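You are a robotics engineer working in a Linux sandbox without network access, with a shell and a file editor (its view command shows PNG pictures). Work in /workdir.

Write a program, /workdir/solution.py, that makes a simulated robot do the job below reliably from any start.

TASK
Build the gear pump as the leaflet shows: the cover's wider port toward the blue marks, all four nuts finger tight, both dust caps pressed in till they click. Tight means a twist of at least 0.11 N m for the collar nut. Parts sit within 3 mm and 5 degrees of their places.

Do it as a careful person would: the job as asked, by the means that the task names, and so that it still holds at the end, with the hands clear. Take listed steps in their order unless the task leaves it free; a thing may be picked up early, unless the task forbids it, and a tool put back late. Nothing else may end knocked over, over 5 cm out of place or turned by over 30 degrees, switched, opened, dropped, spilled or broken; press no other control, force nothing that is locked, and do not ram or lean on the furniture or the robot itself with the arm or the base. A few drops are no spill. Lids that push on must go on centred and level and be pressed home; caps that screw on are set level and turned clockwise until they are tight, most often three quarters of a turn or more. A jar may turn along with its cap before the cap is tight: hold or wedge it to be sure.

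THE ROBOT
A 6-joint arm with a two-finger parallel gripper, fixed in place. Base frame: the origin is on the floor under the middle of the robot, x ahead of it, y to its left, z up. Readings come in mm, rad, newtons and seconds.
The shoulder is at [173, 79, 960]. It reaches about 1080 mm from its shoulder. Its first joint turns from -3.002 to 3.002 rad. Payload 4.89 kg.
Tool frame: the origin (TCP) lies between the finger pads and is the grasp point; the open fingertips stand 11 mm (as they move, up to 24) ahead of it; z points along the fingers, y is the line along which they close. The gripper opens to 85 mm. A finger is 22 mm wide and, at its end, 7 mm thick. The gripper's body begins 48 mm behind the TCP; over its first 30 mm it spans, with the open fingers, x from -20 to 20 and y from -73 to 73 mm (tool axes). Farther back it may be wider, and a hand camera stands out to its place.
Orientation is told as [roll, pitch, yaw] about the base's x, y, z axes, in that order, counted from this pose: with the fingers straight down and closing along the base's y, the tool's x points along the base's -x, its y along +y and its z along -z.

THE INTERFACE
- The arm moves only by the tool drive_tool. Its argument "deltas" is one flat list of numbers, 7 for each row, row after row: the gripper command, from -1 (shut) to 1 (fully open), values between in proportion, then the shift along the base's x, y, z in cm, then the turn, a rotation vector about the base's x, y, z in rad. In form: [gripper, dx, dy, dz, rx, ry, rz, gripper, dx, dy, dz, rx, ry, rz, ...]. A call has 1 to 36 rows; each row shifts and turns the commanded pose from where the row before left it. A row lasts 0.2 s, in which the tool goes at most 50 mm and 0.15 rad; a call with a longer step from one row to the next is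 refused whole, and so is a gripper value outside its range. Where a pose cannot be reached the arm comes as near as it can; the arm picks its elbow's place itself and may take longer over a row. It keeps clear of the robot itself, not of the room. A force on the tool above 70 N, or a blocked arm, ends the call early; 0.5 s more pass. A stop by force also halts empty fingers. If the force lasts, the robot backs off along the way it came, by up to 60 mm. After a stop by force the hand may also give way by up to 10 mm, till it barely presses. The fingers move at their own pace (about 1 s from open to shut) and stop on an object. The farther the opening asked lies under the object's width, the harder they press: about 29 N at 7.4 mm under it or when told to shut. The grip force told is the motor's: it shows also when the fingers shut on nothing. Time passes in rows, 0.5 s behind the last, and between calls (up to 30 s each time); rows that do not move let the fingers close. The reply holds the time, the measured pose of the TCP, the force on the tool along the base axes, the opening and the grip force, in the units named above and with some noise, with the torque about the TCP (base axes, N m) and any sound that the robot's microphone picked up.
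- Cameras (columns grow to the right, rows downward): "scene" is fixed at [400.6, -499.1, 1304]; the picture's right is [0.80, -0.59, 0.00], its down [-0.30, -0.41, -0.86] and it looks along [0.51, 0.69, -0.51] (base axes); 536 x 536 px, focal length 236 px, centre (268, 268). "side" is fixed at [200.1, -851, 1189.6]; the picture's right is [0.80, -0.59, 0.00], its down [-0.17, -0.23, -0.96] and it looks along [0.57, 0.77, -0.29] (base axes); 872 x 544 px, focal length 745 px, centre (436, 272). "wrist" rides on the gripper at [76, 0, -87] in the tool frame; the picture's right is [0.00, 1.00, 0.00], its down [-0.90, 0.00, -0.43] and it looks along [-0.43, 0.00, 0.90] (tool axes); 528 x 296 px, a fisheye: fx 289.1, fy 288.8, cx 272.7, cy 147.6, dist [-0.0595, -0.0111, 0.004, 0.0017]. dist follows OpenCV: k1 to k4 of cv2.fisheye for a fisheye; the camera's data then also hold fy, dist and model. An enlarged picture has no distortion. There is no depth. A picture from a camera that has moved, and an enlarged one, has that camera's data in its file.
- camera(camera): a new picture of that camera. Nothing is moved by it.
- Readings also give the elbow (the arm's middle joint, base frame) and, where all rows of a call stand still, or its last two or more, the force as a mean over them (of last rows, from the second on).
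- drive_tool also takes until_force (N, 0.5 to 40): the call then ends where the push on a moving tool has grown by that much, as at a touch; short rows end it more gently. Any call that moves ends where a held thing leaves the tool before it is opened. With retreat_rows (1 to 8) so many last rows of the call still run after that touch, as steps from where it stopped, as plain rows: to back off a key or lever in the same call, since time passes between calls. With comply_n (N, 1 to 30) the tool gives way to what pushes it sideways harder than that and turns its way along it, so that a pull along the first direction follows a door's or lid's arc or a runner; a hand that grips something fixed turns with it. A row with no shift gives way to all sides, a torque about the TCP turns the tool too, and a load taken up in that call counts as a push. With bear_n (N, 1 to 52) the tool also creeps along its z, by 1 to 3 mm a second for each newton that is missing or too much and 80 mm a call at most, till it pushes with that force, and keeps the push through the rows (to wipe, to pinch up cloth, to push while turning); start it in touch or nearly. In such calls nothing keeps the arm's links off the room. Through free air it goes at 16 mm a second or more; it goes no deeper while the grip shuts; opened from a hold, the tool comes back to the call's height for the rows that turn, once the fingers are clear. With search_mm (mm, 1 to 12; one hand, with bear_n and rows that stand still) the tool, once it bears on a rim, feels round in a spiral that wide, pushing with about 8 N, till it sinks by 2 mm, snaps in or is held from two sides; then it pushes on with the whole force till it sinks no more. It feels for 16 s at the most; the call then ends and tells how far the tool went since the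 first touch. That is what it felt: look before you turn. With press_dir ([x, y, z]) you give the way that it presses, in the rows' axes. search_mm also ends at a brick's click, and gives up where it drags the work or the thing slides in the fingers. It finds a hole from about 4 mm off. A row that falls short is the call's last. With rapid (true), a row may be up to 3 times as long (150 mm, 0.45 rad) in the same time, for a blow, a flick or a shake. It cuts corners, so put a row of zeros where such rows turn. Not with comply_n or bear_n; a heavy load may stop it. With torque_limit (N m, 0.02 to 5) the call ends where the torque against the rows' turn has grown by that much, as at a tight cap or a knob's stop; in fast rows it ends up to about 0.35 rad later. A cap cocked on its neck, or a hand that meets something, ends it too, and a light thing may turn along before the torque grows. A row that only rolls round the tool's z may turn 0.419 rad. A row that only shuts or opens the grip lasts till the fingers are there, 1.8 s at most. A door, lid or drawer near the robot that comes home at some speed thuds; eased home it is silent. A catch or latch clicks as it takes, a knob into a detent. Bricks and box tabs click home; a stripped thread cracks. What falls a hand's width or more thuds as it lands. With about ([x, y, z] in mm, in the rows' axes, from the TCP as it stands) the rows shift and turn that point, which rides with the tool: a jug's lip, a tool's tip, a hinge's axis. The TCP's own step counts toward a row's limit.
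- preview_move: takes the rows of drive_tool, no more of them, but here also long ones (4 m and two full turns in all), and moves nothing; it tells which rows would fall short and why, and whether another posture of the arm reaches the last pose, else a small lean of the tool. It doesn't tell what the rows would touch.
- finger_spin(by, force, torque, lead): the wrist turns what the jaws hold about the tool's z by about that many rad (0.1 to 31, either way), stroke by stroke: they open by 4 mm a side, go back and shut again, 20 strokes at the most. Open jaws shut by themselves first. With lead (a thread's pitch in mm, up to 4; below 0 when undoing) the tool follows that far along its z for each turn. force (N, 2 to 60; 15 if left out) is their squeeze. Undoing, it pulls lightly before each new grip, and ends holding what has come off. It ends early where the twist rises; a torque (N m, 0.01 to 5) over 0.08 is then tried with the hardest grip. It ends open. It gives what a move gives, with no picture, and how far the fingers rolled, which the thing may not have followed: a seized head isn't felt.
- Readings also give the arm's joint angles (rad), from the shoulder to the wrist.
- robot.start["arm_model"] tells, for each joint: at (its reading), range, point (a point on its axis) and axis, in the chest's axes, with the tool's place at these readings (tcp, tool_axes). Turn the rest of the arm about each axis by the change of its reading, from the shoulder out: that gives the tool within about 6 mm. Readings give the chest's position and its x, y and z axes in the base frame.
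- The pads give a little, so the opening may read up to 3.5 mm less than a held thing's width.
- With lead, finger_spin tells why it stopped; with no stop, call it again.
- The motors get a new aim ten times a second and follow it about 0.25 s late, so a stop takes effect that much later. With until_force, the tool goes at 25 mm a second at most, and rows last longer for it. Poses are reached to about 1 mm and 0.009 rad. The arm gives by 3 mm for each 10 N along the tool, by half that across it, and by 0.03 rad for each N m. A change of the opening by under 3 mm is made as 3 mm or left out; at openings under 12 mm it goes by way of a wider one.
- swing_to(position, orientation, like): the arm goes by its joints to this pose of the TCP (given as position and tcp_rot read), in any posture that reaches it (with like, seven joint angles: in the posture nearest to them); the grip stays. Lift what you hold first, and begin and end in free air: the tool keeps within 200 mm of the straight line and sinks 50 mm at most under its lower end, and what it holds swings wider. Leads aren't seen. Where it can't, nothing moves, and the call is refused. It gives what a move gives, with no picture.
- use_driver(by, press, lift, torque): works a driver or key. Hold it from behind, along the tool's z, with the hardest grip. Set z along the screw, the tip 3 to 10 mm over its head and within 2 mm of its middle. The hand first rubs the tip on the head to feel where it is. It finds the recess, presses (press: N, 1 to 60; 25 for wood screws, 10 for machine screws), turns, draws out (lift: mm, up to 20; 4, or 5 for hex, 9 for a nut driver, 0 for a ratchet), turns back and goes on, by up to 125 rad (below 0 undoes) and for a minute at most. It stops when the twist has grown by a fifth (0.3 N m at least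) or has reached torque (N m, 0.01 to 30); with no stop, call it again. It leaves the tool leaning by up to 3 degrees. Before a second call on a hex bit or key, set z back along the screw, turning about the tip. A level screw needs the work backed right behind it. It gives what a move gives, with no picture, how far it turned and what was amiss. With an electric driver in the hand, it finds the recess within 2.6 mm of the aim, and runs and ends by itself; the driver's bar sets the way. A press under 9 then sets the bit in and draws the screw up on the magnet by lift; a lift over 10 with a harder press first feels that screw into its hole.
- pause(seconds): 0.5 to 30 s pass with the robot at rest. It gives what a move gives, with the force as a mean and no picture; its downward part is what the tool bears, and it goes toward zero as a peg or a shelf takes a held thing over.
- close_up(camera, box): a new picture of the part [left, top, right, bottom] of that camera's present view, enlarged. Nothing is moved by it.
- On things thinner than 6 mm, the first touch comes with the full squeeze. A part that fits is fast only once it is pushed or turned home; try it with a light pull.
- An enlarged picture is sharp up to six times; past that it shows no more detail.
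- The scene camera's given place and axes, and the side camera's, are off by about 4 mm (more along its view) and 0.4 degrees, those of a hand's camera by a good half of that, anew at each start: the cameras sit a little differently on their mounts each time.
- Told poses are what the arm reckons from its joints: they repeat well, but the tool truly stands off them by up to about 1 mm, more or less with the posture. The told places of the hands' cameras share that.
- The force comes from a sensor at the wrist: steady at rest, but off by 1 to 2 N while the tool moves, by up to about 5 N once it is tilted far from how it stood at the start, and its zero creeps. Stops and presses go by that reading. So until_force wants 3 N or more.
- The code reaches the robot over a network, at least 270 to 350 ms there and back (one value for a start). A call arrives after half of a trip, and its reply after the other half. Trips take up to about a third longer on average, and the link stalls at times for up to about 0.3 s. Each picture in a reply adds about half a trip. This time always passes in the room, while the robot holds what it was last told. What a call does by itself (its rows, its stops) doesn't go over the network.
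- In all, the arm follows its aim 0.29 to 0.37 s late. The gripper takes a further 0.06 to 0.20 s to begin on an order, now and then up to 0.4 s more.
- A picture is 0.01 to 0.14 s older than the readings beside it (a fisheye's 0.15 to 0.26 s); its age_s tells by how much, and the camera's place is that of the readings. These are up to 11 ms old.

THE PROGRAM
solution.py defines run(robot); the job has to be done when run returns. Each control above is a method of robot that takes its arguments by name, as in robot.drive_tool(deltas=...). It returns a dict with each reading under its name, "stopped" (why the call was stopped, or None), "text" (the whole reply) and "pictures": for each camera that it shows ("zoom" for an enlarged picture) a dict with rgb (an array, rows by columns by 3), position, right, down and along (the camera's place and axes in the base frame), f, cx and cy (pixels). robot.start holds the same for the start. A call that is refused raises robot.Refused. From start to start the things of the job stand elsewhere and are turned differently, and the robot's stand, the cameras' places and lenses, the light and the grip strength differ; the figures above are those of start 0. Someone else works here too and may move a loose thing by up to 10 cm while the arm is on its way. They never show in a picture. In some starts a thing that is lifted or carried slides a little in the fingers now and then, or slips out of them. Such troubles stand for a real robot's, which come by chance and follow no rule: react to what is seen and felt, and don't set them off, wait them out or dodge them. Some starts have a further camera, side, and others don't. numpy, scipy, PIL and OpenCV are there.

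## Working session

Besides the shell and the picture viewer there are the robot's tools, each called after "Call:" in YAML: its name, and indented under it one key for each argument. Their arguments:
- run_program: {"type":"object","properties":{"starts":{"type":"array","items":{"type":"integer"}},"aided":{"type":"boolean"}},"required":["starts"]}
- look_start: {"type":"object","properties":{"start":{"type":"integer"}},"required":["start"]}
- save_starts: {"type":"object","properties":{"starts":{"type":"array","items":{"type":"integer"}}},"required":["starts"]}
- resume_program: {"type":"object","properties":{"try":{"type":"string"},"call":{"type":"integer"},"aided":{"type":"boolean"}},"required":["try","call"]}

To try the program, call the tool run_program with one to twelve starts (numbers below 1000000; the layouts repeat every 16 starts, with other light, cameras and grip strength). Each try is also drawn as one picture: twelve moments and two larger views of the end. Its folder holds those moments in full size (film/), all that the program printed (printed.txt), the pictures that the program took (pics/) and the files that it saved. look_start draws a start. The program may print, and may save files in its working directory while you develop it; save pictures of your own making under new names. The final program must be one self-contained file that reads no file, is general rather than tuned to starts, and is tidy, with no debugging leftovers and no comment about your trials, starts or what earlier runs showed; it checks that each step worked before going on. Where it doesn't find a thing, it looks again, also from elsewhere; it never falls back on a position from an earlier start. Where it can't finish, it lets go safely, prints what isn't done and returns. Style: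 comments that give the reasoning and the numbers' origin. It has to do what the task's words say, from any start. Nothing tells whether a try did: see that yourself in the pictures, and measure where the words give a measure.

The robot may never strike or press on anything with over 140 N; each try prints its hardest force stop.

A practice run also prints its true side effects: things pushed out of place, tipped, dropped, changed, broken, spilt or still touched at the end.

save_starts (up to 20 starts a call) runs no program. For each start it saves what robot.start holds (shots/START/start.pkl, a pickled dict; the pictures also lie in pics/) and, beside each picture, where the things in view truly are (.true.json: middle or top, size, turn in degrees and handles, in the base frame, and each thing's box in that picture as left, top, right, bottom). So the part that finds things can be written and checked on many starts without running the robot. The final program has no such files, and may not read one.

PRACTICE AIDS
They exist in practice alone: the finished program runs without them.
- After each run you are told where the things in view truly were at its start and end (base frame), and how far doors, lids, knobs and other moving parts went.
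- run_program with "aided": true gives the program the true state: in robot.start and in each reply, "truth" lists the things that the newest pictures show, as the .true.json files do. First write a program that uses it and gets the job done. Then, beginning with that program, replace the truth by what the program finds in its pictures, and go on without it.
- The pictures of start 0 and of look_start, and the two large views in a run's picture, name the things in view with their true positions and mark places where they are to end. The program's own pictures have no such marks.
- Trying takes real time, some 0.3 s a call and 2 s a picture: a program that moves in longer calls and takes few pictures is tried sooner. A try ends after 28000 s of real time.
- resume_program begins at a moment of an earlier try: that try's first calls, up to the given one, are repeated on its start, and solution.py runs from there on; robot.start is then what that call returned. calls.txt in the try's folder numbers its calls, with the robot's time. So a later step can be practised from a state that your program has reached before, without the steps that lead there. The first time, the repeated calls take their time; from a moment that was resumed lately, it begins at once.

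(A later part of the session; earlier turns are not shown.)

```bash
cd /workdir && cat src/e_scene.py src/g_grips.py
```

```text
# ------------------------------------------------------------------------------------ the bench

class Grid:
    """Square cells over the part of the bench that the arm can reach."""
    CELL = 2.0

    def __init__(self, low, high):
        self.low, self.size = np.array(low[:2]), tuple(((high - low)[:2] / self.CELL).astype(int))

    def blank(self, kind=np.uint8):
        return np.zeros(self.size[::-1], kind)

    def cells(self, points):
        cells = np.round((points[..., :2] - self.low) / self.CELL).astype(int)
        return np.clip(cells, 0, np.array(self.size) - 1)

    def point(self, cell, z=BENCH):
        return np.r_[self.low + self.CELL * np.array(cell), z]

    def spread(self, view, image, z):
        """What a picture without distortion shows of each cell, were the bench at height z."""
        lens = np.array([[view.focal[0], 0, view.centre[0]], [0, view.focal[1], view.centre[1]], [0, 0, 1]])
        plane = np.c_[self.CELL * X, self.CELL * Y, self.point((0, 0), z) - view.eye]
        return cv2.warpPerspective(image, lens @ view.frame[:3, :3].T @ plane, self.size,
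                                   flags=cv2.INTER_NEAREST | cv2.WARP_INVERSE_MAP)


def resting(kind, rest, point, yaw):
    return pose((point[0], point[1], BENCH), turn(Z * yaw)) @ kind.rests[rest]


def yaws(kind, rest, step):
    """The turns on the bench that give different looks, so spaced that no edge moves over `step` mm."""
    period = kind.period if rest != "lying" else np.pi if kind.reversible else 2 * np.pi
    reach = length(kind.shape.half) if rest != "lying" else kind.shape.radius
    return np.linspace(0, period, max(1, int(np.ceil(period * reach / step))), endpoint=False)


def slack(kind, rest, shift, yaw):
    """The spread of a fit for a thing that keeps its height and tilt."""
    return [shift, shift, 0.3, 0, 0, yaw if kind.period or rest in ("lying", "askew") else 0]


def best_views(thing, views, solids, count=3, apart=False):
    """The nearest pictures that show most of the thing; with `apart`, from well different sides."""
    rays = np.array([view.eye - thing.middle for view in views])
    worth = np.array([view.shows(thing.points(60), solids) ** 3 for view in views]) / length(rays)
    chosen = []
    while len(chosen) < count and worth.max() > 0:
        k = worth.argmax()
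        chosen.append(views[k])
        worth *= [np.clip(angle_between(ray, rays[k]) / 0.6, 0.1, 1) if apart else 1 for ray in rays]
        worth[k] = 0
    return chosen


def likeness(thing, views, solids):
    """How well a thing's silhouette fills a patch of its own colour with green all round it."""
    inner, outer = np.zeros(6), np.zeros(6)
    for view in views:
        scale = view.scale(thing.middle)
        near = [other for other in solids if length(other.middle - thing.middle) < 200]
        unknown = ~view.silhouette([block for other in near for block in other.blocks], 2 + scale)
        ring = view.silhouette(thing.blocks, 3 + 4 * scale) & ~view.silhouette(thing.blocks, 2 + scale)
        inner += np.bincount(view.colours[view.silhouette(thing.blocks, 0) & unknown], minlength=6)
        outer += np.bincount(view.colours[ring & unknown], minlength=6)
    if inner[GREEN:].sum() < 30:  # it stands in or before a known thing, where only its edges can tell
        return 0.8
    inner, outer = inner / inner[GREEN:].sum(), outer / max(outer[GREEN:].sum(), 1)
    # Steel walls mirror the bench, and a hull takes in the gaps of teeth: up to 40 % of it may be green.
    filled = min(1, (1 - inner[GREEN]) / (0.6 if thing.kind.colour == GREY else 0.95))
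    return max(0, filled - outer[GREY:].sum()) * min(1, inner[thing.kind.colour] / 0.35)


class Survey:
    """Tells from a set of pictures what lies where on the bench, the large things first."""

    def __init__(self, views, grid, known=()):
        self.views, self.grid, self.things = views, grid, []
        self.colours = [view.colours.copy() for view in views]
        self.shares = {}
        green = cv2.erode((self.share(0)[GREEN] > 0.5).astype(np.uint8), disc(8))
        self.top = grid.blank()
        if green.any():
            cv2.fillConvexPoly(self.top, cv2.convexHull(cv2.findNonZero(green)), 1)
        # No part is 130 mm wide: where so much is not green, there is the leaflet or the floor.
        self.elsewhere = cv2.morphologyEx((self.share(0)[GREEN] < 0.3).astype(np.uint8), cv2.MORPH_OPEN, disc(32))
        for _ in range(2):  # back into the corners that the opening has rounded
            self.elsewhere = cv2.dilate(self.elsewhere, disc(7)) & (self.share(0)[GREEN] < 0.3)
        self.bench = self.top & (1 - cv2.dilate(self.elsewhere, disc(1)))
        for thing in known:
            self.accept(thing)

    def share(self, height):
        """For each colour and cell, the share of the pictures that show it there at that height."""
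        if height not in self.shares:
            votes = np.zeros((6, *self.grid.size[::-1]), np.uint8)
            for view, colours in zip(self.views, self.colours):
                votes += self.grid.spread(view, colours, BENCH + height) == np.arange(6)[:, None, None]
            self.shares[height] = votes / np.maximum(votes[GREEN:].sum(axis=0), 1).astype(np.float32)
        return self.shares[height]

    def accept(self, thing):
        """From now on the thing's pixels are explained and speak for nothing else."""
        self.things.append(thing)
        self.shares = {}
        for view, colours in zip(self.views, self.colours):
            colours[view.silhouette(thing.blocks, 2)] = UNSEEN

    def hints(self, kind, rest, count):
        """Places and turns where a patch of the kind's size and colour stands out from the green."""
        body = carry(kind.rests[rest], kind.shape.filling)
        # Steel walls mirror the bench, so the patch is sought at the top of the highest wide section.
        layers = np.arange(0, body[:, 2].max(), 5) + 5
        sections = [body[(body[:, 2] < z) & (body[:, 2] > z - 7)] for z in layers]
        sizes = np.array([len(np.unique(np.round(section[:, :2] / 3), axis=0)) for section in sections])
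        k = np.flatnonzero(sizes >= 0.7 * sizes.max())[-1]
        body, share = sections[k], self.share(min(layers[k], np.round(body[:, 2].max() / 5) * 5))
        patches = (0.25 * share[GREY:].sum(axis=0) + 0.75 * share[kind.colour]) * self.bench
        coarse = max(1, int(kind.shape.half.min() / 11))  # cells to one: large things need less detail
        patches, cell = cv2.blur(patches, (coarse, coarse))[::coarse, ::coarse], coarse * Grid.CELL
        half = int(length(body[:, :2]).max() / cell) + 6
        best, best_yaw = np.zeros_like(patches), np.zeros_like(patches)
        for yaw in yaws(kind, rest, 9):
            inner = np.zeros((2 * half + 1,) * 2, np.float32)
            cells = np.round(body @ turn(Z * yaw).T / cell).astype(int) + half
            inner[cells[:, 1], cells[:, 0]] = 1
            inner = cv2.morphologyEx(inner, cv2.MORPH_CLOSE, disc(1))
            ring = cv2.dilate(inner, disc(5)) - cv2.dilate(inner, disc(2))
            score = cv2.filter2D(patches, -1, inner / inner.sum() - ring / ring.sum())
            best_yaw[score > best] = yaw
            best = np.maximum(best, score)
        for _ in range(count):
            _, score, _, at = cv2.minMaxLoc(best)
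            if score < 0.27:
                return
            cv2.circle(best, at, int(length(body[:, :2]).max() / cell * 0.7) + 3, 0, -1)
            yield resting(kind, rest, self.grid.point(coarse * np.array(at)), best_yaw[at[::-1]])

    def examine(self, kind, rest, frame, count=3):
        """The thing that best fits the pictures near a hint, from the best `count` of them."""
        views = best_views(Thing(kind, frame), self.views, self.things, count)
        if not views:
            return Thing(kind, frame, rest)
        return recognise(kind, rest, frame, views, 5 + kind.shape.radius / 4, self.things)

    def find(self, wanted, rests=("standing",), count=3, spare=3):
        """Accept the best fitting things, up to the wanted number of each kind, from `spare` hints more."""
        found = [self.examine(kind, rest, frame, count) for kind, number in wanted.items() if number
                 for rest in rests if rest in kind.rests for frame in self.hints(kind, rest, number + spare)]
        for thing in sorted(found, key=lambda thing: -thing.support):
            if thing.support > 0.45 and wanted[thing.kind] and not any(overlap(thing, t) for t in self.things):
                wanted = {**wanted, thing.kind: wanted[thing.kind] - 1}
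                self.accept(thing)

    def clutter(self, foot):
        """Corners of blocks that enclose what is no known thing, such as the leaflet and the tin."""
        def patches(mask):
            for edge in cv2.findContours(mask, cv2.RETR_EXTERNAL, cv2.CHAIN_APPROX_SIMPLE)[0]:
                corners = np.array([self.grid.point(c) for c in cv2.boxPoints(cv2.minAreaRect(edge))])
                yield corners, *sorted(np.diff(corners[:3], axis=0), key=length)

        taken = (self.share(4)[GREY:].sum(axis=0) > 0.7) * cv2.erode(self.top, disc(3))
        taken = cv2.morphologyEx(taken, cv2.MORPH_OPEN, disc(2))
        # Few things stand taller than they are wide.
        blocks = [corners + Z * (length(short) + 8) for corners, short, _ in patches(taken * (1 - self.elsewhere))]
        for corners, short, long in patches(cv2.morphologyEx(taken * self.elsewhere, cv2.MORPH_OPEN, disc(10))):
            if length(long) < 280:
                blocks.append(corners + Z * 140)
                continue
            # Only the leaflet is this long.  It leans away from the arm and rises 1.3 mm to the mm.
            back = short / length(short) * np.sign(short @ (corners[0] - foot))
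            front = corners[np.argsort(corners @ back)[:2]]
            blocks += [np.vstack([front + back * (depth - 3), front + back * (depth + 10)])
                       + Z * (15 + 1.4 * (depth + 10)) for depth in range(0, 170, 10)]
        return blocks


def overlap(thing, other):
    points = carry(inverse(other.frame) @ thing.frame, thing.shape.filling)
    same = other.kind is not FIXTURE and length(thing.middle - other.middle) < 8
    return same or other.shape.contains(points).mean() > 0.15


def recognise(kind, rest, frame, views, reach, solids):
    """Search the first picture within `reach` of a pose, then fit the best finds to all pictures."""
    period = kind.period if rest != "lying" else 2 * np.pi
    turns = yaws(kind, rest, 2.5)
    if period >= np.pi:  # a long thing's direction is known, but not which end is which
        turns = turns[np.abs(wrap(turns, np.pi)) < 0.25]
    middle = carry(frame, kind.shape.middle)
    frames = [nudged(frame, np.r_[0, 0, 0, Z * yaw], middle) for yaw in turns]
    found = [Thing(kind, frame, rest)]
    for _, frame in views[0].search(kind.shape, frames, reach, solids):
        frame, support = fit(kind.shape, frame, views, slack(kind, rest, 3, 0.08), solids)
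        found.append(Thing(kind, frame, rest, support))
    best = max(found, key=lambda thing: thing.support)
    if len(views) > 1:  # far pictures disagree by up to 1 mm, so each judges the pose that suits it best
        best.support = np.mean([fit(kind.shape, best.frame, [view], slack(kind, rest, 0.7, 0), solids,
                                    reaches=(1.2, 0.7))[1] for view in views])
    best.edges, best.support = best.support, np.sqrt(best.support * likeness(best, views, solids))
    return best


class Hunt:
    """Finds a part, however it lies, by what has changed between pictures from the same places."""
    CELL = 2.5

    def __init__(self, kind, solids):
        self.kind, self.solids, self.views, self.evidence = kind, solids, [], []
        self.body = kind.shape.filling[RANDOM.choice(len(kind.shape.filling), 70)] - kind.shape.middle
        points = np.vstack([carry(thing.frame, thing.shape.filling) for thing in solids])
        self.low = points.min(axis=0) - 2 * self.CELL
        cells = ((points - self.low) / self.CELL).astype(int)
        self.taken = np.zeros(cells.max(axis=0) + 2, bool)
        self.taken[tuple(cells.T)] = True

    def compare(self, view, old, then):
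        """Weigh how each pixel speaks for the part.  `then` lists the things known in the old picture."""
        def cover(things, border=2.0):
            return view.silhouette([block for thing in things for block in thing.blocks], border)

        gone, come = [t for t in then if t not in self.solids], [t for t in self.solids if t not in then]
        known = cover(self.solids)
        fresh = np.maximum(view.changes(old), cover(gone) & ~known)
        fresh *= np.select([view.colours == self.kind.colour, view.colours == GREEN], [1.0, 0.15], 0.6)
        # A known thing also changes with the shadows and mirror images of what has come or gone.
        fresh[known & (cover(gone, 30) | cover(come, 30) & (view.colours == GREY))] *= 0.35
        fresh[cover(come) | (view.colours == UNSEEN)] = 0
        # Less its surroundings, so that a patch counts only if it is of the part's size.
        wide = 1.5 * self.kind.shape.half.min() * view.scale(view.onto(view.centre, BENCH + DECK))
        fresh = fresh.astype(np.float32)
        self.evidence.append(cv2.GaussianBlur(fresh, (0, 0), 1.5) - cv2.blur(fresh, (int(4 * wide),) * 2))
        self.views.append(view)

    def within(self, points):
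        """Which of the points lie in a known thing."""
        cells = np.clip(((points - self.low) / self.CELL).astype(int), 0, np.array(self.taken.shape) - 1)
        return self.taken[tuple(cells.T)].T

    def worth(self, points):
        """For each row of points, the mean evidence in the pictures that show it.  None may be in a thing."""
        total, count = 0, 0.7
        for view, evidence in zip(self.views, self.evidence):
            pixels = view.project(points)
            total, count = total + view.sample(evidence, pixels), count + view.inside(pixels)
        return total / count - (self.within(points) | (points[..., 2] < BENCH))

    def fills(self, middles, axes):
        """How well the part explains the evidence in each pose.  The lower ones are the likelier."""
        return self.worth(self.body @ axes.transpose(0, 2, 1) + middles[:, None]).mean(axis=1) \
            - 0.001 * (middles[:, 2] - BENCH)

    def guesses(self, places):
        """Poses, the best first: random ones at the likeliest places climb, while the worst drop out."""
        shape = self.kind.shape
        middles = places.reshape(-1, 3)[RANDOM.choice(np.argsort(self.worth(places), axis=None)[-1000:], 2000)]
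        axes = Rotation.from_quat(RANDOM.normal(size=(2000, 4))).as_matrix()
        for size in np.geomspace(0.5, 0.015, 36):
            tries = max(5, 1500 // len(axes))
            steps = RANDOM.normal(0, size, (tries, len(axes), 6)) * (np.arange(tries) > 0)[:, None, None]
            middles = (middles + steps[..., :3] * shape.radius / 2).reshape(-1, 3)
            axes = (turn(steps[..., 3:].reshape(-1, 3)).reshape(tries, -1, 3, 3) @ axes).reshape(-1, 3, 3)
            scores = self.fills(middles, axes).reshape(tries, -1)
            keep = np.argsort(-scores.max(axis=0))[:max(int(0.8 * scores.shape[1]), 24)]
            keep += scores.argmax(axis=0)[keep] * scores.shape[1]
            middles, axes = middles[keep], axes[keep]
        return [pose(middle - turned @ shape.middle, turned) for middle, turned in zip(middles, axes)]

    def judged(self, thing):
        fill = self.fills(thing.middle[None], thing.frame[None, :3, :3])[0]
        thing.support = np.sqrt(max(fill, 0) * thing.edges)
        return thing

    def find(self, places):
        """The part as it best fits both the evidence and the pictures' edges."""
        kind, shape, frames = self.kind, self.kind.shape, self.guesses(places)
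        views = best_views(Thing(kind, frames[0]), self.views, self.solids, 4, apart=True)
        if not views:
            return Thing(kind, frames[0])

        def fitted(frame, state):
            frame = nudged(frame, state, carry(frame, shape.middle), frame[:3, :3])
            frame, edges = fit(shape, frame, views, [3, 3, 3, 0.2, 0.2, 0.2], self.solids,
                               reaches=np.geomspace(1 + shape.radius / 10, 0.8, 6))
            return self.judged(Thing(kind, frame, "askew", edges))

        # A silhouette hardly tells one end from the other, nor a gear's teeth from its gaps.
        flips = [np.r_[0, 0, 0, v] for v in (0 * X, np.pi * X, Z * min(kind.period / 2, np.pi), np.pi * Y)]
        found = [fitted(frame, flips[k % 4]) for k, frame in enumerate(frames)]
        for count in (3, 2):
            found = sorted(found, key=lambda thing: -thing.support)[:count]
            found += [fitted(thing.frame, flip + RANDOM.normal(0, 1, 6) * np.repeat([1, 1.5 / shape.radius], 3))
                      for thing in found for flip in flips + flips[:1] * 2]
        best = max(found, key=lambda thing: thing.support)
        rested = [recognise(kind, rest, resting(kind, rest, best.middle, yaw), views, 10, self.solids)
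                  for rest in kind.rests for yaw in np.arange(0, 3, 0.45 if rest == "lying" or kind in PLATES else 3)]
        rested = max(map(self.judged, rested), key=lambda thing: thing.support)
        # A plain rest has less freedom to fit; with nothing near to lean on, it is all but certain.
        leans = self.within(best.points(100)[:, None] + lattice((-4, -4, -4), (4, 4, 0), 4)).any()
        return best if best.support > rested.support * (1.1 if leans else 1.5) else rested


def room(clouds, blocks, cell, enough, radius=0.0):
    """For each cloud of points or balls, the mm it keeps from the blocks (at most `enough`); -1 if it touches.

    A block counts from the bench up to its highest corner, so the way straight up is as clear.
    """
    result = np.full(len(clouds), -1.0)
    low = clouds[..., :2].min(axis=(0, 1)) - enough - radius
    size = ((clouds[..., :2].max(axis=(0, 1)) + enough + radius - low) / cell).astype(int) + 2
    heights = np.zeros(size[::-1], np.float32)
    for block in sorted(blocks, key=lambda block: block[:, 2].max()):
        corners = cv2.convexHull(np.round((block[:, :2] - low) / cell * 8).astype(np.int32))
        cv2.fillConvexPoly(heights, corners, float(block[:, 2].max()), shift=3)
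    if radius:
        ticks = np.arange(-(radius // cell), radius // cell + 1) * cell
        rise = radius ** 2 - ticks ** 2 - ticks[:, None] ** 2
        heights = grey_dilation(heights, footprint=rise >= 0, structure=np.sqrt(np.abs(rise)))
    column, row = np.round((clouds[..., :2] - low) / cell).astype(int).transpose(2, 0, 1)
    free = clouds[..., 2].min(axis=1) > BENCH
    for step in range(int(enough / cell) + 1):
        free &= (clouds[..., 2] > heights[row, column] + 0.3 * step * cell).all(axis=1)
        result[free] = step * cell
        heights = cv2.dilate(heights, np.ones((3, 3), np.uint8) if step % 2 else disc(1))
    return result


# ---------------------------------------------------------------------------------------- grips

PAD = 11.0  # half the width of a finger's pad


class Grip:
    """The tool's pose in a part's frame.  `cost` tells how much less it is liked, in mm of room."""

    def __init__(self, tip, axes, width, cost):
        self.frame, self.width, self.cost = pose(tip - fingertip(width) * axes[:, 2], axes), width, cost


def likes(kind, frame, rest="standing"):
    """The poses in which a part looks and fits the same as in this one."""
    if rest == "lying":
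        middle = kind.shape.middle
        return [frame] + [frame @ nudged(np.eye(4), np.r_[0, 0, 0, np.pi * Y], middle)] * kind.reversible
    return [frame @ pose(axes=turn(Z * yaw)) for yaw in np.arange(0, 6.28, kind.period or np.pi / 12)]


def upright_grips(kind):
    """The grips from above with which a standing part can be built in.

    A slight tilt or shift gets round neighbours and adds reach.  A nut is turned about the tool's
    axis, so it allows neither.  A round shaft can be taken at any turn to the gear's teeth.
    """
    tilts = (0,) if kind is NUT else (0, 0.06, -0.06, 0.12, -0.12)
    shifts = (0, 3.5, -3.5) if kind in (NARROW, *CAPS) else (0,)
    turns = np.arange(6) * TOOTH / 6 if kind in SHAFTS else (0, np.pi) if kind is COVER else (0,)
    return [Grip(Z * (kind.tips + PAD * abs(np.sin(tilt))) + level(yaw) * shift, hand_axes(yaw, tilt), kind.width,
                 15 * abs(tilt) + 0.15 * abs(shift)) for tilt in tilts for shift in shifts for yaw in turns]


def grips_in(kind, axes, frames, more=0):
    """Grips in these axes: on each section the one with most of it under the pads, and `more` at random.

    The pads reach 1.5 mm past where they touch, better 3.5 mm, and stay 0.8 mm off any wider section.
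    With the part at any of the frames, they stay 1.3 mm over the bench.
    """
    walls = [wall @ axes for wall in kind.shape.walls]
    whole, cell = np.vstack(walls), 0.5
    xs, zs = (np.arange(whole[:, k].min() - 12, whole[:, k].max() + 12, cell) for k in (0, 2))
    x, z = np.meshgrid(xs[:-1] + cell / 2, zs[1:])  # places for the middle of the pad's tip

    def covered(points, margin):
        marks = np.histogram2d(points[:, 2] - margin, points[:, 0], (zs, xs))[0] > 0
        return cv2.boxFilter(marks.cumsum(axis=0).astype(np.float32), -1, (int(2 * (PAD + margin) / cell) | 1, 1),
                             normalize=False, borderType=cv2.BORDER_CONSTANT)

    for section in walls + [whole] * (len(walls) > 1):
        low, high = section[:, 1].min(), section[:, 1].max()
        sides = [section[np.abs(section[:, 1] - y) < 0.1] for y in (low, high)]
        share = np.minimum(*(covered(side, -1.5) for side in sides))
        share *= covered(whole[(whole[:, 1] < low - 0.3) | (whole[:, 1] > high + 0.3)], 0.8) == 0
        share *= z < zs[0] + 72  # the palm is that far behind the tips, less the 12 mm of this map's border
        for frame, dx, y in itertools.product(frames, (PAD, -PAD), (low - 12, high + 12)):
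            share *= carry(frame, np.dstack([x + dx, 0 * x + y, z]) @ axes.T)[..., 2] > BENCH + 1.3
        if not share.any() or high - low > FULL_OPENING - 10:
            continue
        deep = np.mean([covered(sides[0], -depth) > 0 for depth in (2, 2.5, 3, 3.5)], axis=0)
        fullest = np.argmax((share > 0) * (2 + share / share.max() + deep - 0.02 * np.abs(x - sides[0][:, 0].mean())))
        for k in (fullest, *RANDOM.choice(np.flatnonzero(share), more)):
            tip = np.array([x.flat[k], (low + high) / 2, z.flat[k]])
            touch = sides[0][(np.abs(sides[0][:, 0] - tip[0]) < PAD) & (sides[0][:, 2] < tip[2])]
            # A contact under 12 mm long lets the part pivot, the more so the farther from its middle.
            span = length(np.ptp(touch, axis=0))
            lever = length((touch.mean(axis=0) - kind.shape.middle @ axes)[::2])
            yield Grip(axes @ tip, axes, high - low, 0.4 * max(12 - span, 0) + 0.05 * lever + 2 - 2 * deep.flat[k])


@functools.cache
def shifting_grips(kind, rest, new_rest):
    """The grips, tilted by up to 55 degrees, that take a part from one rest on the bench to another."""
    grips, frames = [], [resting(kind, r, (0, 0), 0) for r in (rest, new_rest)]
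    for yaw in np.arange(0, 6, np.pi / 2 if "lying" in (rest, new_rest) else np.pi):
        for tilt in (0, 0.3, -0.3, 0.6, -0.6, 0.78, -0.78, 0.96, -0.96):
            axes = np.round(frames[0][:3, :3]).T @ hand_axes(yaw, tilt)
            lean = max(angle_between(frame[:3, :3] @ axes[:, 2], -Z) for frame in frames)
            grip = min(grips_in(kind, axes, frames), key=lambda grip: grip.cost, default=None) if lean < 1 else None
            if grip:
                grip.cost += 2 * lean
                grips.append(grip)
    return grips


def any_grips(thing):
    """Grips for a part however it lies: by its ends or across it, the hand leaning by under 55 degrees."""
    kind, up = thing.kind, thing.frame[2, :3]
    first = np.pi / 2 + (0 if kind.period else heading(up))
    for across in [Z] + [level(first + a) for a in np.arange(0, 3.14, kind.period or np.pi / 8)]:
        down = (up @ across) * across - up
        for tilt, y in itertools.product((0, 0.3, -0.3, 0.6, -0.6, 0.9, -0.9), (across, -across)):
            z = turn(across * tilt) @ down / max(length(down), 1e-9)
            if z @ up < -0.57:
                for grip in grips_in(kind, np.c_[np.cross(y, z), y, z], [thing.frame], 12):
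                    grip.cost += 2 * angle_between(z, -up) + 4 * abs(up @ across)
                    yield grip


def way_out(tool):
    """The way, per mm of height, in which open fingers leave a part: upward, but along their pads."""
    way = Z - tool[2, 1] * tool[:3, 1]
    return way / way[2]
```

```bash
cd /workdir && cat src/h_handle.py
```

```text
# --------------------------------------------------------------------------- taking and setting

class Plan:
    """Take the thing, seen as standing at `source`, with `gap` mm beside each pad, and set it at `target`."""

    def __init__(self, thing, grip, source, gap, target):
        self.thing, self.grip, self.source, self.gap, self.target = thing, grip, source, gap, target


class Handler(Cell):
    """Looks closely at parts, picks them up and sets them down."""
    setbacks = 0  # in the present step

    def whim(self):
        """In mm of room.  Some chance keeps a plan that has failed from being made over and over."""
        return RANDOM.normal(0, 0.3 * min(self.setbacks, 4))

    def sticks(self):
        """Whether to stay with the simplest means, as it does unless there have been several setbacks."""
        return self.setbacks < 4 or RANDOM.random() < 0.6

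    def view_of(self, thing, other_than=None):
        """A close picture of the thing from where least of it is hidden, and well aside from another."""
        points, others = thing.points(40), self.solids(thing)
        ways = [(thing.shape.radius + distance, swivel, 0.35 + tilt, tilt) for distance in (170, 250)
                for swivel in (0, 0.8, -0.8, 1.6, -1.6, 2.4, -2.4) for tilt in (0, 0.25, 0.5)]
        tools = [self.vantage(thing.middle, *way) for way in ways]
        worth = self.room(tools, self.arm.opening, cell=4, enough=16) / 4
        for k, (distance, swivel, _, tilt) in enumerate(ways):
            eye = carry(tools[k], self.arm.mount[:3, 3])
            hidden = np.any([other.hides(points, eye) for other in others], axis=0).mean()
            worth[k] -= 2 * hidden + distance / 300 + 0.1 * abs(swivel) + 0.3 * tilt
            if other_than:
                worth[k] += 2 * min(angle_between(eye - thing.middle, other_than.eye - thing.middle), 0.6)
        self.travel(tools[np.argmax(worth)])
        return self.arm.picture(thing.middle, thing.shape.radius + 20)

    def look(self, thing):
        """Tell from close by what the thing is and just how it lies."""
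        if thing.rest == "askew":  # one picture cannot better the many that it was found in
            return thing
        view, others = self.view_of(thing), self.solids(thing)
        kinds = alike(thing.kind) if thing.on_bench and thing.rest == "standing" else [thing.kind]
        best = max((recognise(kind, thing.rest, thing.frame, [view], 10, others) for kind in kinds),
                   key=lambda found: found.support)
        if (best.support if thing.on_bench else best.edges) < 0.5:
            raise Trouble(f"the {thing.kind.name} is not where it was", thing)
        self.loose[self.loose.index(thing)] = best
        return best

    def awkward(self, tool):
        """In mm of room.  Fingers that point back at the arm bring the hand near its forearm."""
        return 0.4 * abs(self.arm.kinematics.swivel(tool)) + 3 * max(0, -tool[:3, 2] @ level(self.outward(tool)))

    def ease(self, frames, grip, gap, without):
        """How easily the hand comes straight down to grip a part at each of these poses."""
        tools = np.array([frame @ grip.frame for frame in frames])
        spare = self.room(tools, grip.width + 2 * gap, without, enough=5)
        reached = self.arm.kinematics.solve([shifted(tool, Z * 70) for tool in tools])[1]
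        return np.where(reached & (spare >= 1), spare - [self.awkward(tool) + self.whim() for tool in tools], -np.inf)

    def plan(self, thing, grips, targets):
        """The way to bring the thing to one of the targets that leaves the hand most room, or None."""
        sources, best, best_worth = likes(thing.kind, thing.frame, thing.rest), None, -np.inf
        for grip in sorted(grips, key=lambda grip: grip.cost):
            if best_worth > 8.5 - grip.cost:  # of 10 at the most
                break
            taking = np.array([self.ease(sources, grip, gap, [thing]) - cost for gap, cost in ((5, 0), (2.5, 2))])
            if taking.max() + 5 - grip.cost > best_worth:
                setting = self.ease(targets, grip, 3, [thing])
                if taking.max() + setting.max() - grip.cost > best_worth:
                    best_worth = taking.max() + setting.max() - grip.cost
                    narrow, k = np.unravel_index(taking.argmax(), taking.shape)
                    best = Plan(thing, grip, sources[k], (5, 2.5)[narrow], targets[setting.argmax()])
        return best

    def plan_any(self, thing):
        """A way to take the thing however it lies, with no thought of how it is then set down, or None."""
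        plans = []
        for width, grips in itertools.groupby(sorted(any_grips(thing), key=lambda grip: grip.width),
                                              key=lambda grip: round(grip.width)):
            grips = list(grips)
            tools = np.array([thing.frame @ grip.frame for grip in grips])
            for gap, cost in ((4, 0), (2, 1.5)):
                spare, fits = np.full(len(tools), 4.0), np.arange(len(tools))
                for rise in (0, 8, 16, 30, 60):
                    poses = [shifted(tool, way_out(tool) * rise) for tool in tools[fits]]
                    spare[fits] = np.minimum(spare[fits], self.room(poses, width + 2 * gap, [thing], enough=4))
                    fits = fits[spare[fits] >= 1]
                plans += [(spare[k] - grips[k].cost - cost - self.awkward(tools[k]) + self.whim(),
                           Plan(thing, grips[k], thing.frame, gap, None)) for k in fits]
        return max(plans, key=lambda item: item[0], default=(0, None))[1]

    def aimed(self, body, point):
        """The aim that brings a body on the tool to a point.  The hand's turn is left as it has landed."""
        return pose(point - self.arm.tool[:3, :3] @ body[:3, 3], self.arm.aim[:3, :3])

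    def reach_round(self, thing, source, grip, gap):
        """Bring the open fingers round a thing.  Returns the tool's pose for the grip as last seen."""
        arm, tips, tool = self.arm, pose(Z * fingertip(grip.width)), source @ grip.frame
        way, rise = way_out(tool), thing.top + 25 - (tool @ tips)[2, 3]
        self.travel(shifted(tool, way * rise), opening=grip.width + 2 * gap)
        # A last look, since the thing may have been moved while the arm was on its way.
        view, others = arm.picture(thing.middle, thing.shape.radius + 8), self.solids(thing)
        if view.shows(thing.points(60), others) > 0.3:
            source, support = fit(thing.shape, source, [view], slack(thing.kind, thing.rest, 1.5, 0.05), others)
            if support < 0.35:
                raise Trouble(f"the {thing.kind.name} is not where it was", thing)
            tool = source @ grip.frame
        self.move(shifted(tool, way * (rise - 10)), rest=1)
        if not arm.go(self.aimed(tips, (tool @ tips)[:3, 3]), stride=5, rest=1, until_force=4):
            # Within the last 3 mm it is only what the thing lies on.
            if length((arm.tool - tool)[:3] @ tips[:, 3]) > 3:
                raise Trouble(f"the fingers met something on the way to the {thing.kind.name}", thing)
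            self.move(shifted(arm.aim, way), rest=1)
        return tool

    def take(self, plan):
        arm, thing, grip = self.arm, plan.thing, plan.grip
        off = inverse(self.reach_round(thing, plan.source, grip, plan.gap)) @ arm.tool
        # 8 mm under the width gives the full squeeze; the caps are soft and light, and need less.
        self.move(arm.aim, opening=grip.width - (4 if thing.kind in CAPS else 8), rest=2)
        if not (arm.holds and grip.width - 3.8 < arm.opening < grip.width + 2):
            trouble = Trouble(f"the fingers closed to {arm.opening} mm, not on the {thing.kind.name}", thing)
            self.move(arm.aim, opening=grip.width + 2 * plan.gap, rest=2)
            raise trouble
        # The pads centre the part and turn it to face them; along them it stays as it was.
        off = pose(off[:3, 3] * (1, 0, 1), turn(turn_vector(off) * Y))
        self.loose.remove(thing)
        self.held = Thing(thing.kind, inverse(grip.frame @ off))
        lift = 45 if thing.rest != "askew" else max(45, self.fixture.top - thing.bottom)  # it may be among the studs
        if not arm.go(shifted(arm.aim, Z * lift), stride=8, until_force=15):
            raise Trouble(f"the {thing.kind.name} did not come up: {arm.reply['stopped']}")

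    def check_held(self):
        """Measure how the part sits in the fingers.  If it slides, it does so downward."""
        arm, held = self.arm, self.held
        if not arm.holds:
            raise Trouble(f"the {held.kind.name} has left the fingers")
        frame = arm.tool @ held.frame
        view, axes = arm.picture(carry(frame, held.shape.middle), held.shape.radius + 10), arm.tool[:3, :3]
        best = 0
        for slide in (0, 3, 6, 9, 12):
            found, support = fit(held.shape, shifted(frame, -Z * slide), [view], [0.4, 0.3, 1.5, 0.004, 0.02, 0.01],
                                 self.solids(), axes)
            if support > best + 0.05:
                best, held.frame = support, inverse(arm.tool) @ found
            if best > 0.8:
                break
        if best < 0.5:
            raise Trouble(f"the {held.kind.name} has shifted in the fingers")

    def bring(self, target, rise):
        """Carry the held part to `rise` mm over its target."""
        above = shifted(target, Z * rise)
        self.travel(above @ inverse(self.held.frame))
        self.check_held()
        self.move(above @ inverse(self.held.frame), rest=1)

    def lower(self, point, force):
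        """Lower the held part's foot to a point, or until it pushes with that force."""
        self.arm.go(self.aimed(self.held.frame, point), stride=4, rest=1, until_force=force)
        if not self.arm.holds:
            raise Trouble(f"the {self.held.kind.name} has left the fingers")

    def let_go(self, rise):
        arm = self.arm
        if arm.holds:
            self.move(arm.aim, opening=arm.opening + 7, rest=2)
        self.held = None
        if not arm.go(shifted(arm.aim, Z * rise), stride=8, until_force=8):
            raise Trouble("the fingers caught on something as they rose")

    def spots(self, thing):
        """Free places on the bench, well within reach."""
        free = self.bench.copy()
        for block in self.clutter + [block for other in self.solids() for block in other.blocks]:
            cv2.fillConvexPoly(free, cv2.convexHull(self.grid.cells(block).astype(np.int32)), 0)
        clear = cv2.distanceTransform(free, cv2.DIST_L2, 5) * Grid.CELL
        places = self.grid.low + Grid.CELL * np.dstack(np.meshgrid(*map(np.arange, self.grid.size)))
        out = length(places - self.arm.foot[:2])
        worth = np.minimum(clear, 90) - 0.04 * length(places - thing.middle[:2])
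        worth[(clear < thing.shape.radius + 20) | (out < 500) | (out > 800)] = -np.inf
        spots = []
        while len(spots) < 3 and worth.max() > -np.inf:
            spots.append(places.reshape(-1, 2)[worth.argmax()])
            worth[length(places - spots[-1]) < 70] = -np.inf
        return spots

    def plan_shift(self, thing):
        """A plan that sets the thing on a free spot, upright or a step nearer to that, and its new rest."""
        spots = self.spots(thing)
        steps = {"standing": ["standing"], "lying": ["standing", "lying"], "inverted": ["lying"], "askew": []}
        for rest in steps[thing.rest] if spots else ():
            # Laid with its top end toward the arm, it is next taken with the fingers pointing outward.
            turns = (-0.5, 0, 0.5) if rest == "lying" else np.arange(12) * np.pi / 6
            targets = [resting(thing.kind, rest, spot, heading(self.arm.foot[:2] - spot) + yaw)
                       for spot in spots for yaw in turns]
            plan = self.plan(thing, shifting_grips(thing.kind, thing.rest, rest), targets)
            if plan:
                return plan, rest
        return None, None

    def put_down(self):
        """Set the held part on a free spot just as it hangs.  Returns it as it was let go."""
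        arm = self.arm
        thing = Thing(self.held.kind, arm.tool @ self.held.frame)
        lowest = self.bulk(arm.tool[None], arm.opening + 7)[..., 2].min()
        tools = [nudged(arm.tool, np.r_[spot - thing.middle[:2], BENCH + 12 - lowest,
                                        Z * (heading(spot - arm.foot[:2]) - self.outward(arm.tool))], thing.middle)
                 for spot in self.spots(thing)]
        if tools:
            self.travel(shifted(tools[np.argmax(self.room(tools, arm.opening + 7, cell=4, enough=24))], Z * 20))
            arm.go(shifted(arm.aim, -Z * 32), stride=3, rest=1, until_force=3)
        thing = Thing(self.held.kind, arm.tool @ self.held.frame)
        self.let_go(45)
        return thing

    def plan_push(self, thing):
        """Where the shut fingers start and end to push the thing toward the arm or into the open, or None."""
        body, outward, tips = thing.points(400), self.outward(thing.frame), pose(Z * fingertip(0))
        blocks = self.clutter + [block for other in self.solids(thing) for block in other.blocks]
        far = length((thing.middle - self.arm.foot)[:2]) > 850
        hands = [turn(level(outward - np.pi / 2) * lean) @ hand_axes(outward + swivel)
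                 for lean, count in ((0, 8), (0.3, 4), (0.55, 2), (0.75, 2))
                 for swivel in np.arange(count) * 2 * np.pi / count]
        pads = np.vstack([lattice(*box, 3) for box in hand_boxes(0) if box[1][2] > 0]) - tips[:3, 3]
        found = []
        for way in map(level, outward + np.arange(12) * np.pi / 6):
            end = self.grid.cells(thing.middle + way * (60 + thing.shape.radius))
            slid = room(np.array([body + way * s + Z * 3 for s in (20, 40, 60)]), blocks, 2, 30)
            if slid.min() < 0 or not self.bench[end[1], end[0]]:
                continue
            back = (body @ way)[np.abs((body - thing.middle) @ np.cross(Z, way)) < 12].min()
            for axes, z in itertools.product(hands, {thing.bottom + 2.5, max(thing.top - 9, thing.bottom + 2.5)}):
                cloud = pads @ axes.T
                cloud[:, 2] += z - cloud[:, 2].min()
                front = (cloud @ way)[cloud[:, 2] < thing.top + 1].max()
                tip = thing.middle + way * (back - front - 6 - thing.middle @ way)
                start = pose(np.r_[tip[:2], z - (pads @ axes[2]).min()], axes) @ inverse(tips)
                worth = 0.1 * slid[-1] - 6 * far * (way @ level(outward)) - 0.05 * (z - thing.bottom)
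                found.append((worth - 2 * angle_between(axes[:, 2], -Z) - self.awkward(start) + self.whim(),
                              start, shifted(start, way * 60)))
        for _, start, end in sorted(found, key=lambda item: -item[0]):
            if self.room([start, shifted(start, Z * 40)], 0, enough=2).min() >= 1:
                if self.room(np.linspace(start, end, 6), 0, [thing], enough=2).min() >= 1:
                    return start, end
        return None

    def push(self, start, end):
        arm = self.arm
        self.travel(shifted(start, Z * 40), opening=0)
        if arm.go(start, stride=4, rest=1, until_force=4):
            arm.go(end, stride=5, until_force=25)
        arm.go(shifted(arm.tool, (start - end)[:3, 3] / 10), shifted(arm.tool, (start - end)[:3, 3] / 10 + Z * 45),
               stride=6, until_force=25)

    def shift(self, thing):
        """Bring the thing a step nearer to standing free; if nothing gets at it, one of its neighbours."""
        for other in sorted(self.loose, key=lambda other: length(other.middle - thing.middle)):
            if length(other.middle - thing.middle) > thing.shape.radius + 70:
                break
            plan, rest = self.plan_shift(other)
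            if plan and self.sticks():
                self.take(plan)
                self.bring(plan.target, 25)
                self.lower(plan.target[:3, 3] - Z * 1.0, 3)
                self.let_go(45)
                self.loose.append(Thing(other.kind, plan.target, rest))
                return
            if self.sticks() and (plan := self.plan_any(other)):
                self.take(plan)
                other = self.put_down()
            elif way := self.plan_push(other):
                self.push(*way)
                self.loose.remove(other)
            else:
                continue
            if not self.seek(other.kind, other.middle, 170):
                raise Trouble(f"the {other.kind.name} is not to be seen where it was left", other)
            return
        raise Trouble(f"the hand finds no way to take the {thing.kind.name}", thing)

    def get_clear(self):
        """Rise and empty the fingers.  Returns the part that they held, as it was last known."""
        arm, held = self.arm, self.held
        lost = held and Thing(held.kind, arm.tool @ held.frame)
        if held and arm.holds and arm.go(shifted(arm.tool, Z * 80), stride=4, until_force=20):
            return self.put_down()
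        if held and arm.holds:  # the part is stuck
            arm.go(arm.aim, opening=arm.opening + 7, rest=2)
        self.held = None
        arm.go(shifted(arm.tool, way_out(arm.tool) * 30), stride=4, until_force=20)
        return lost
```

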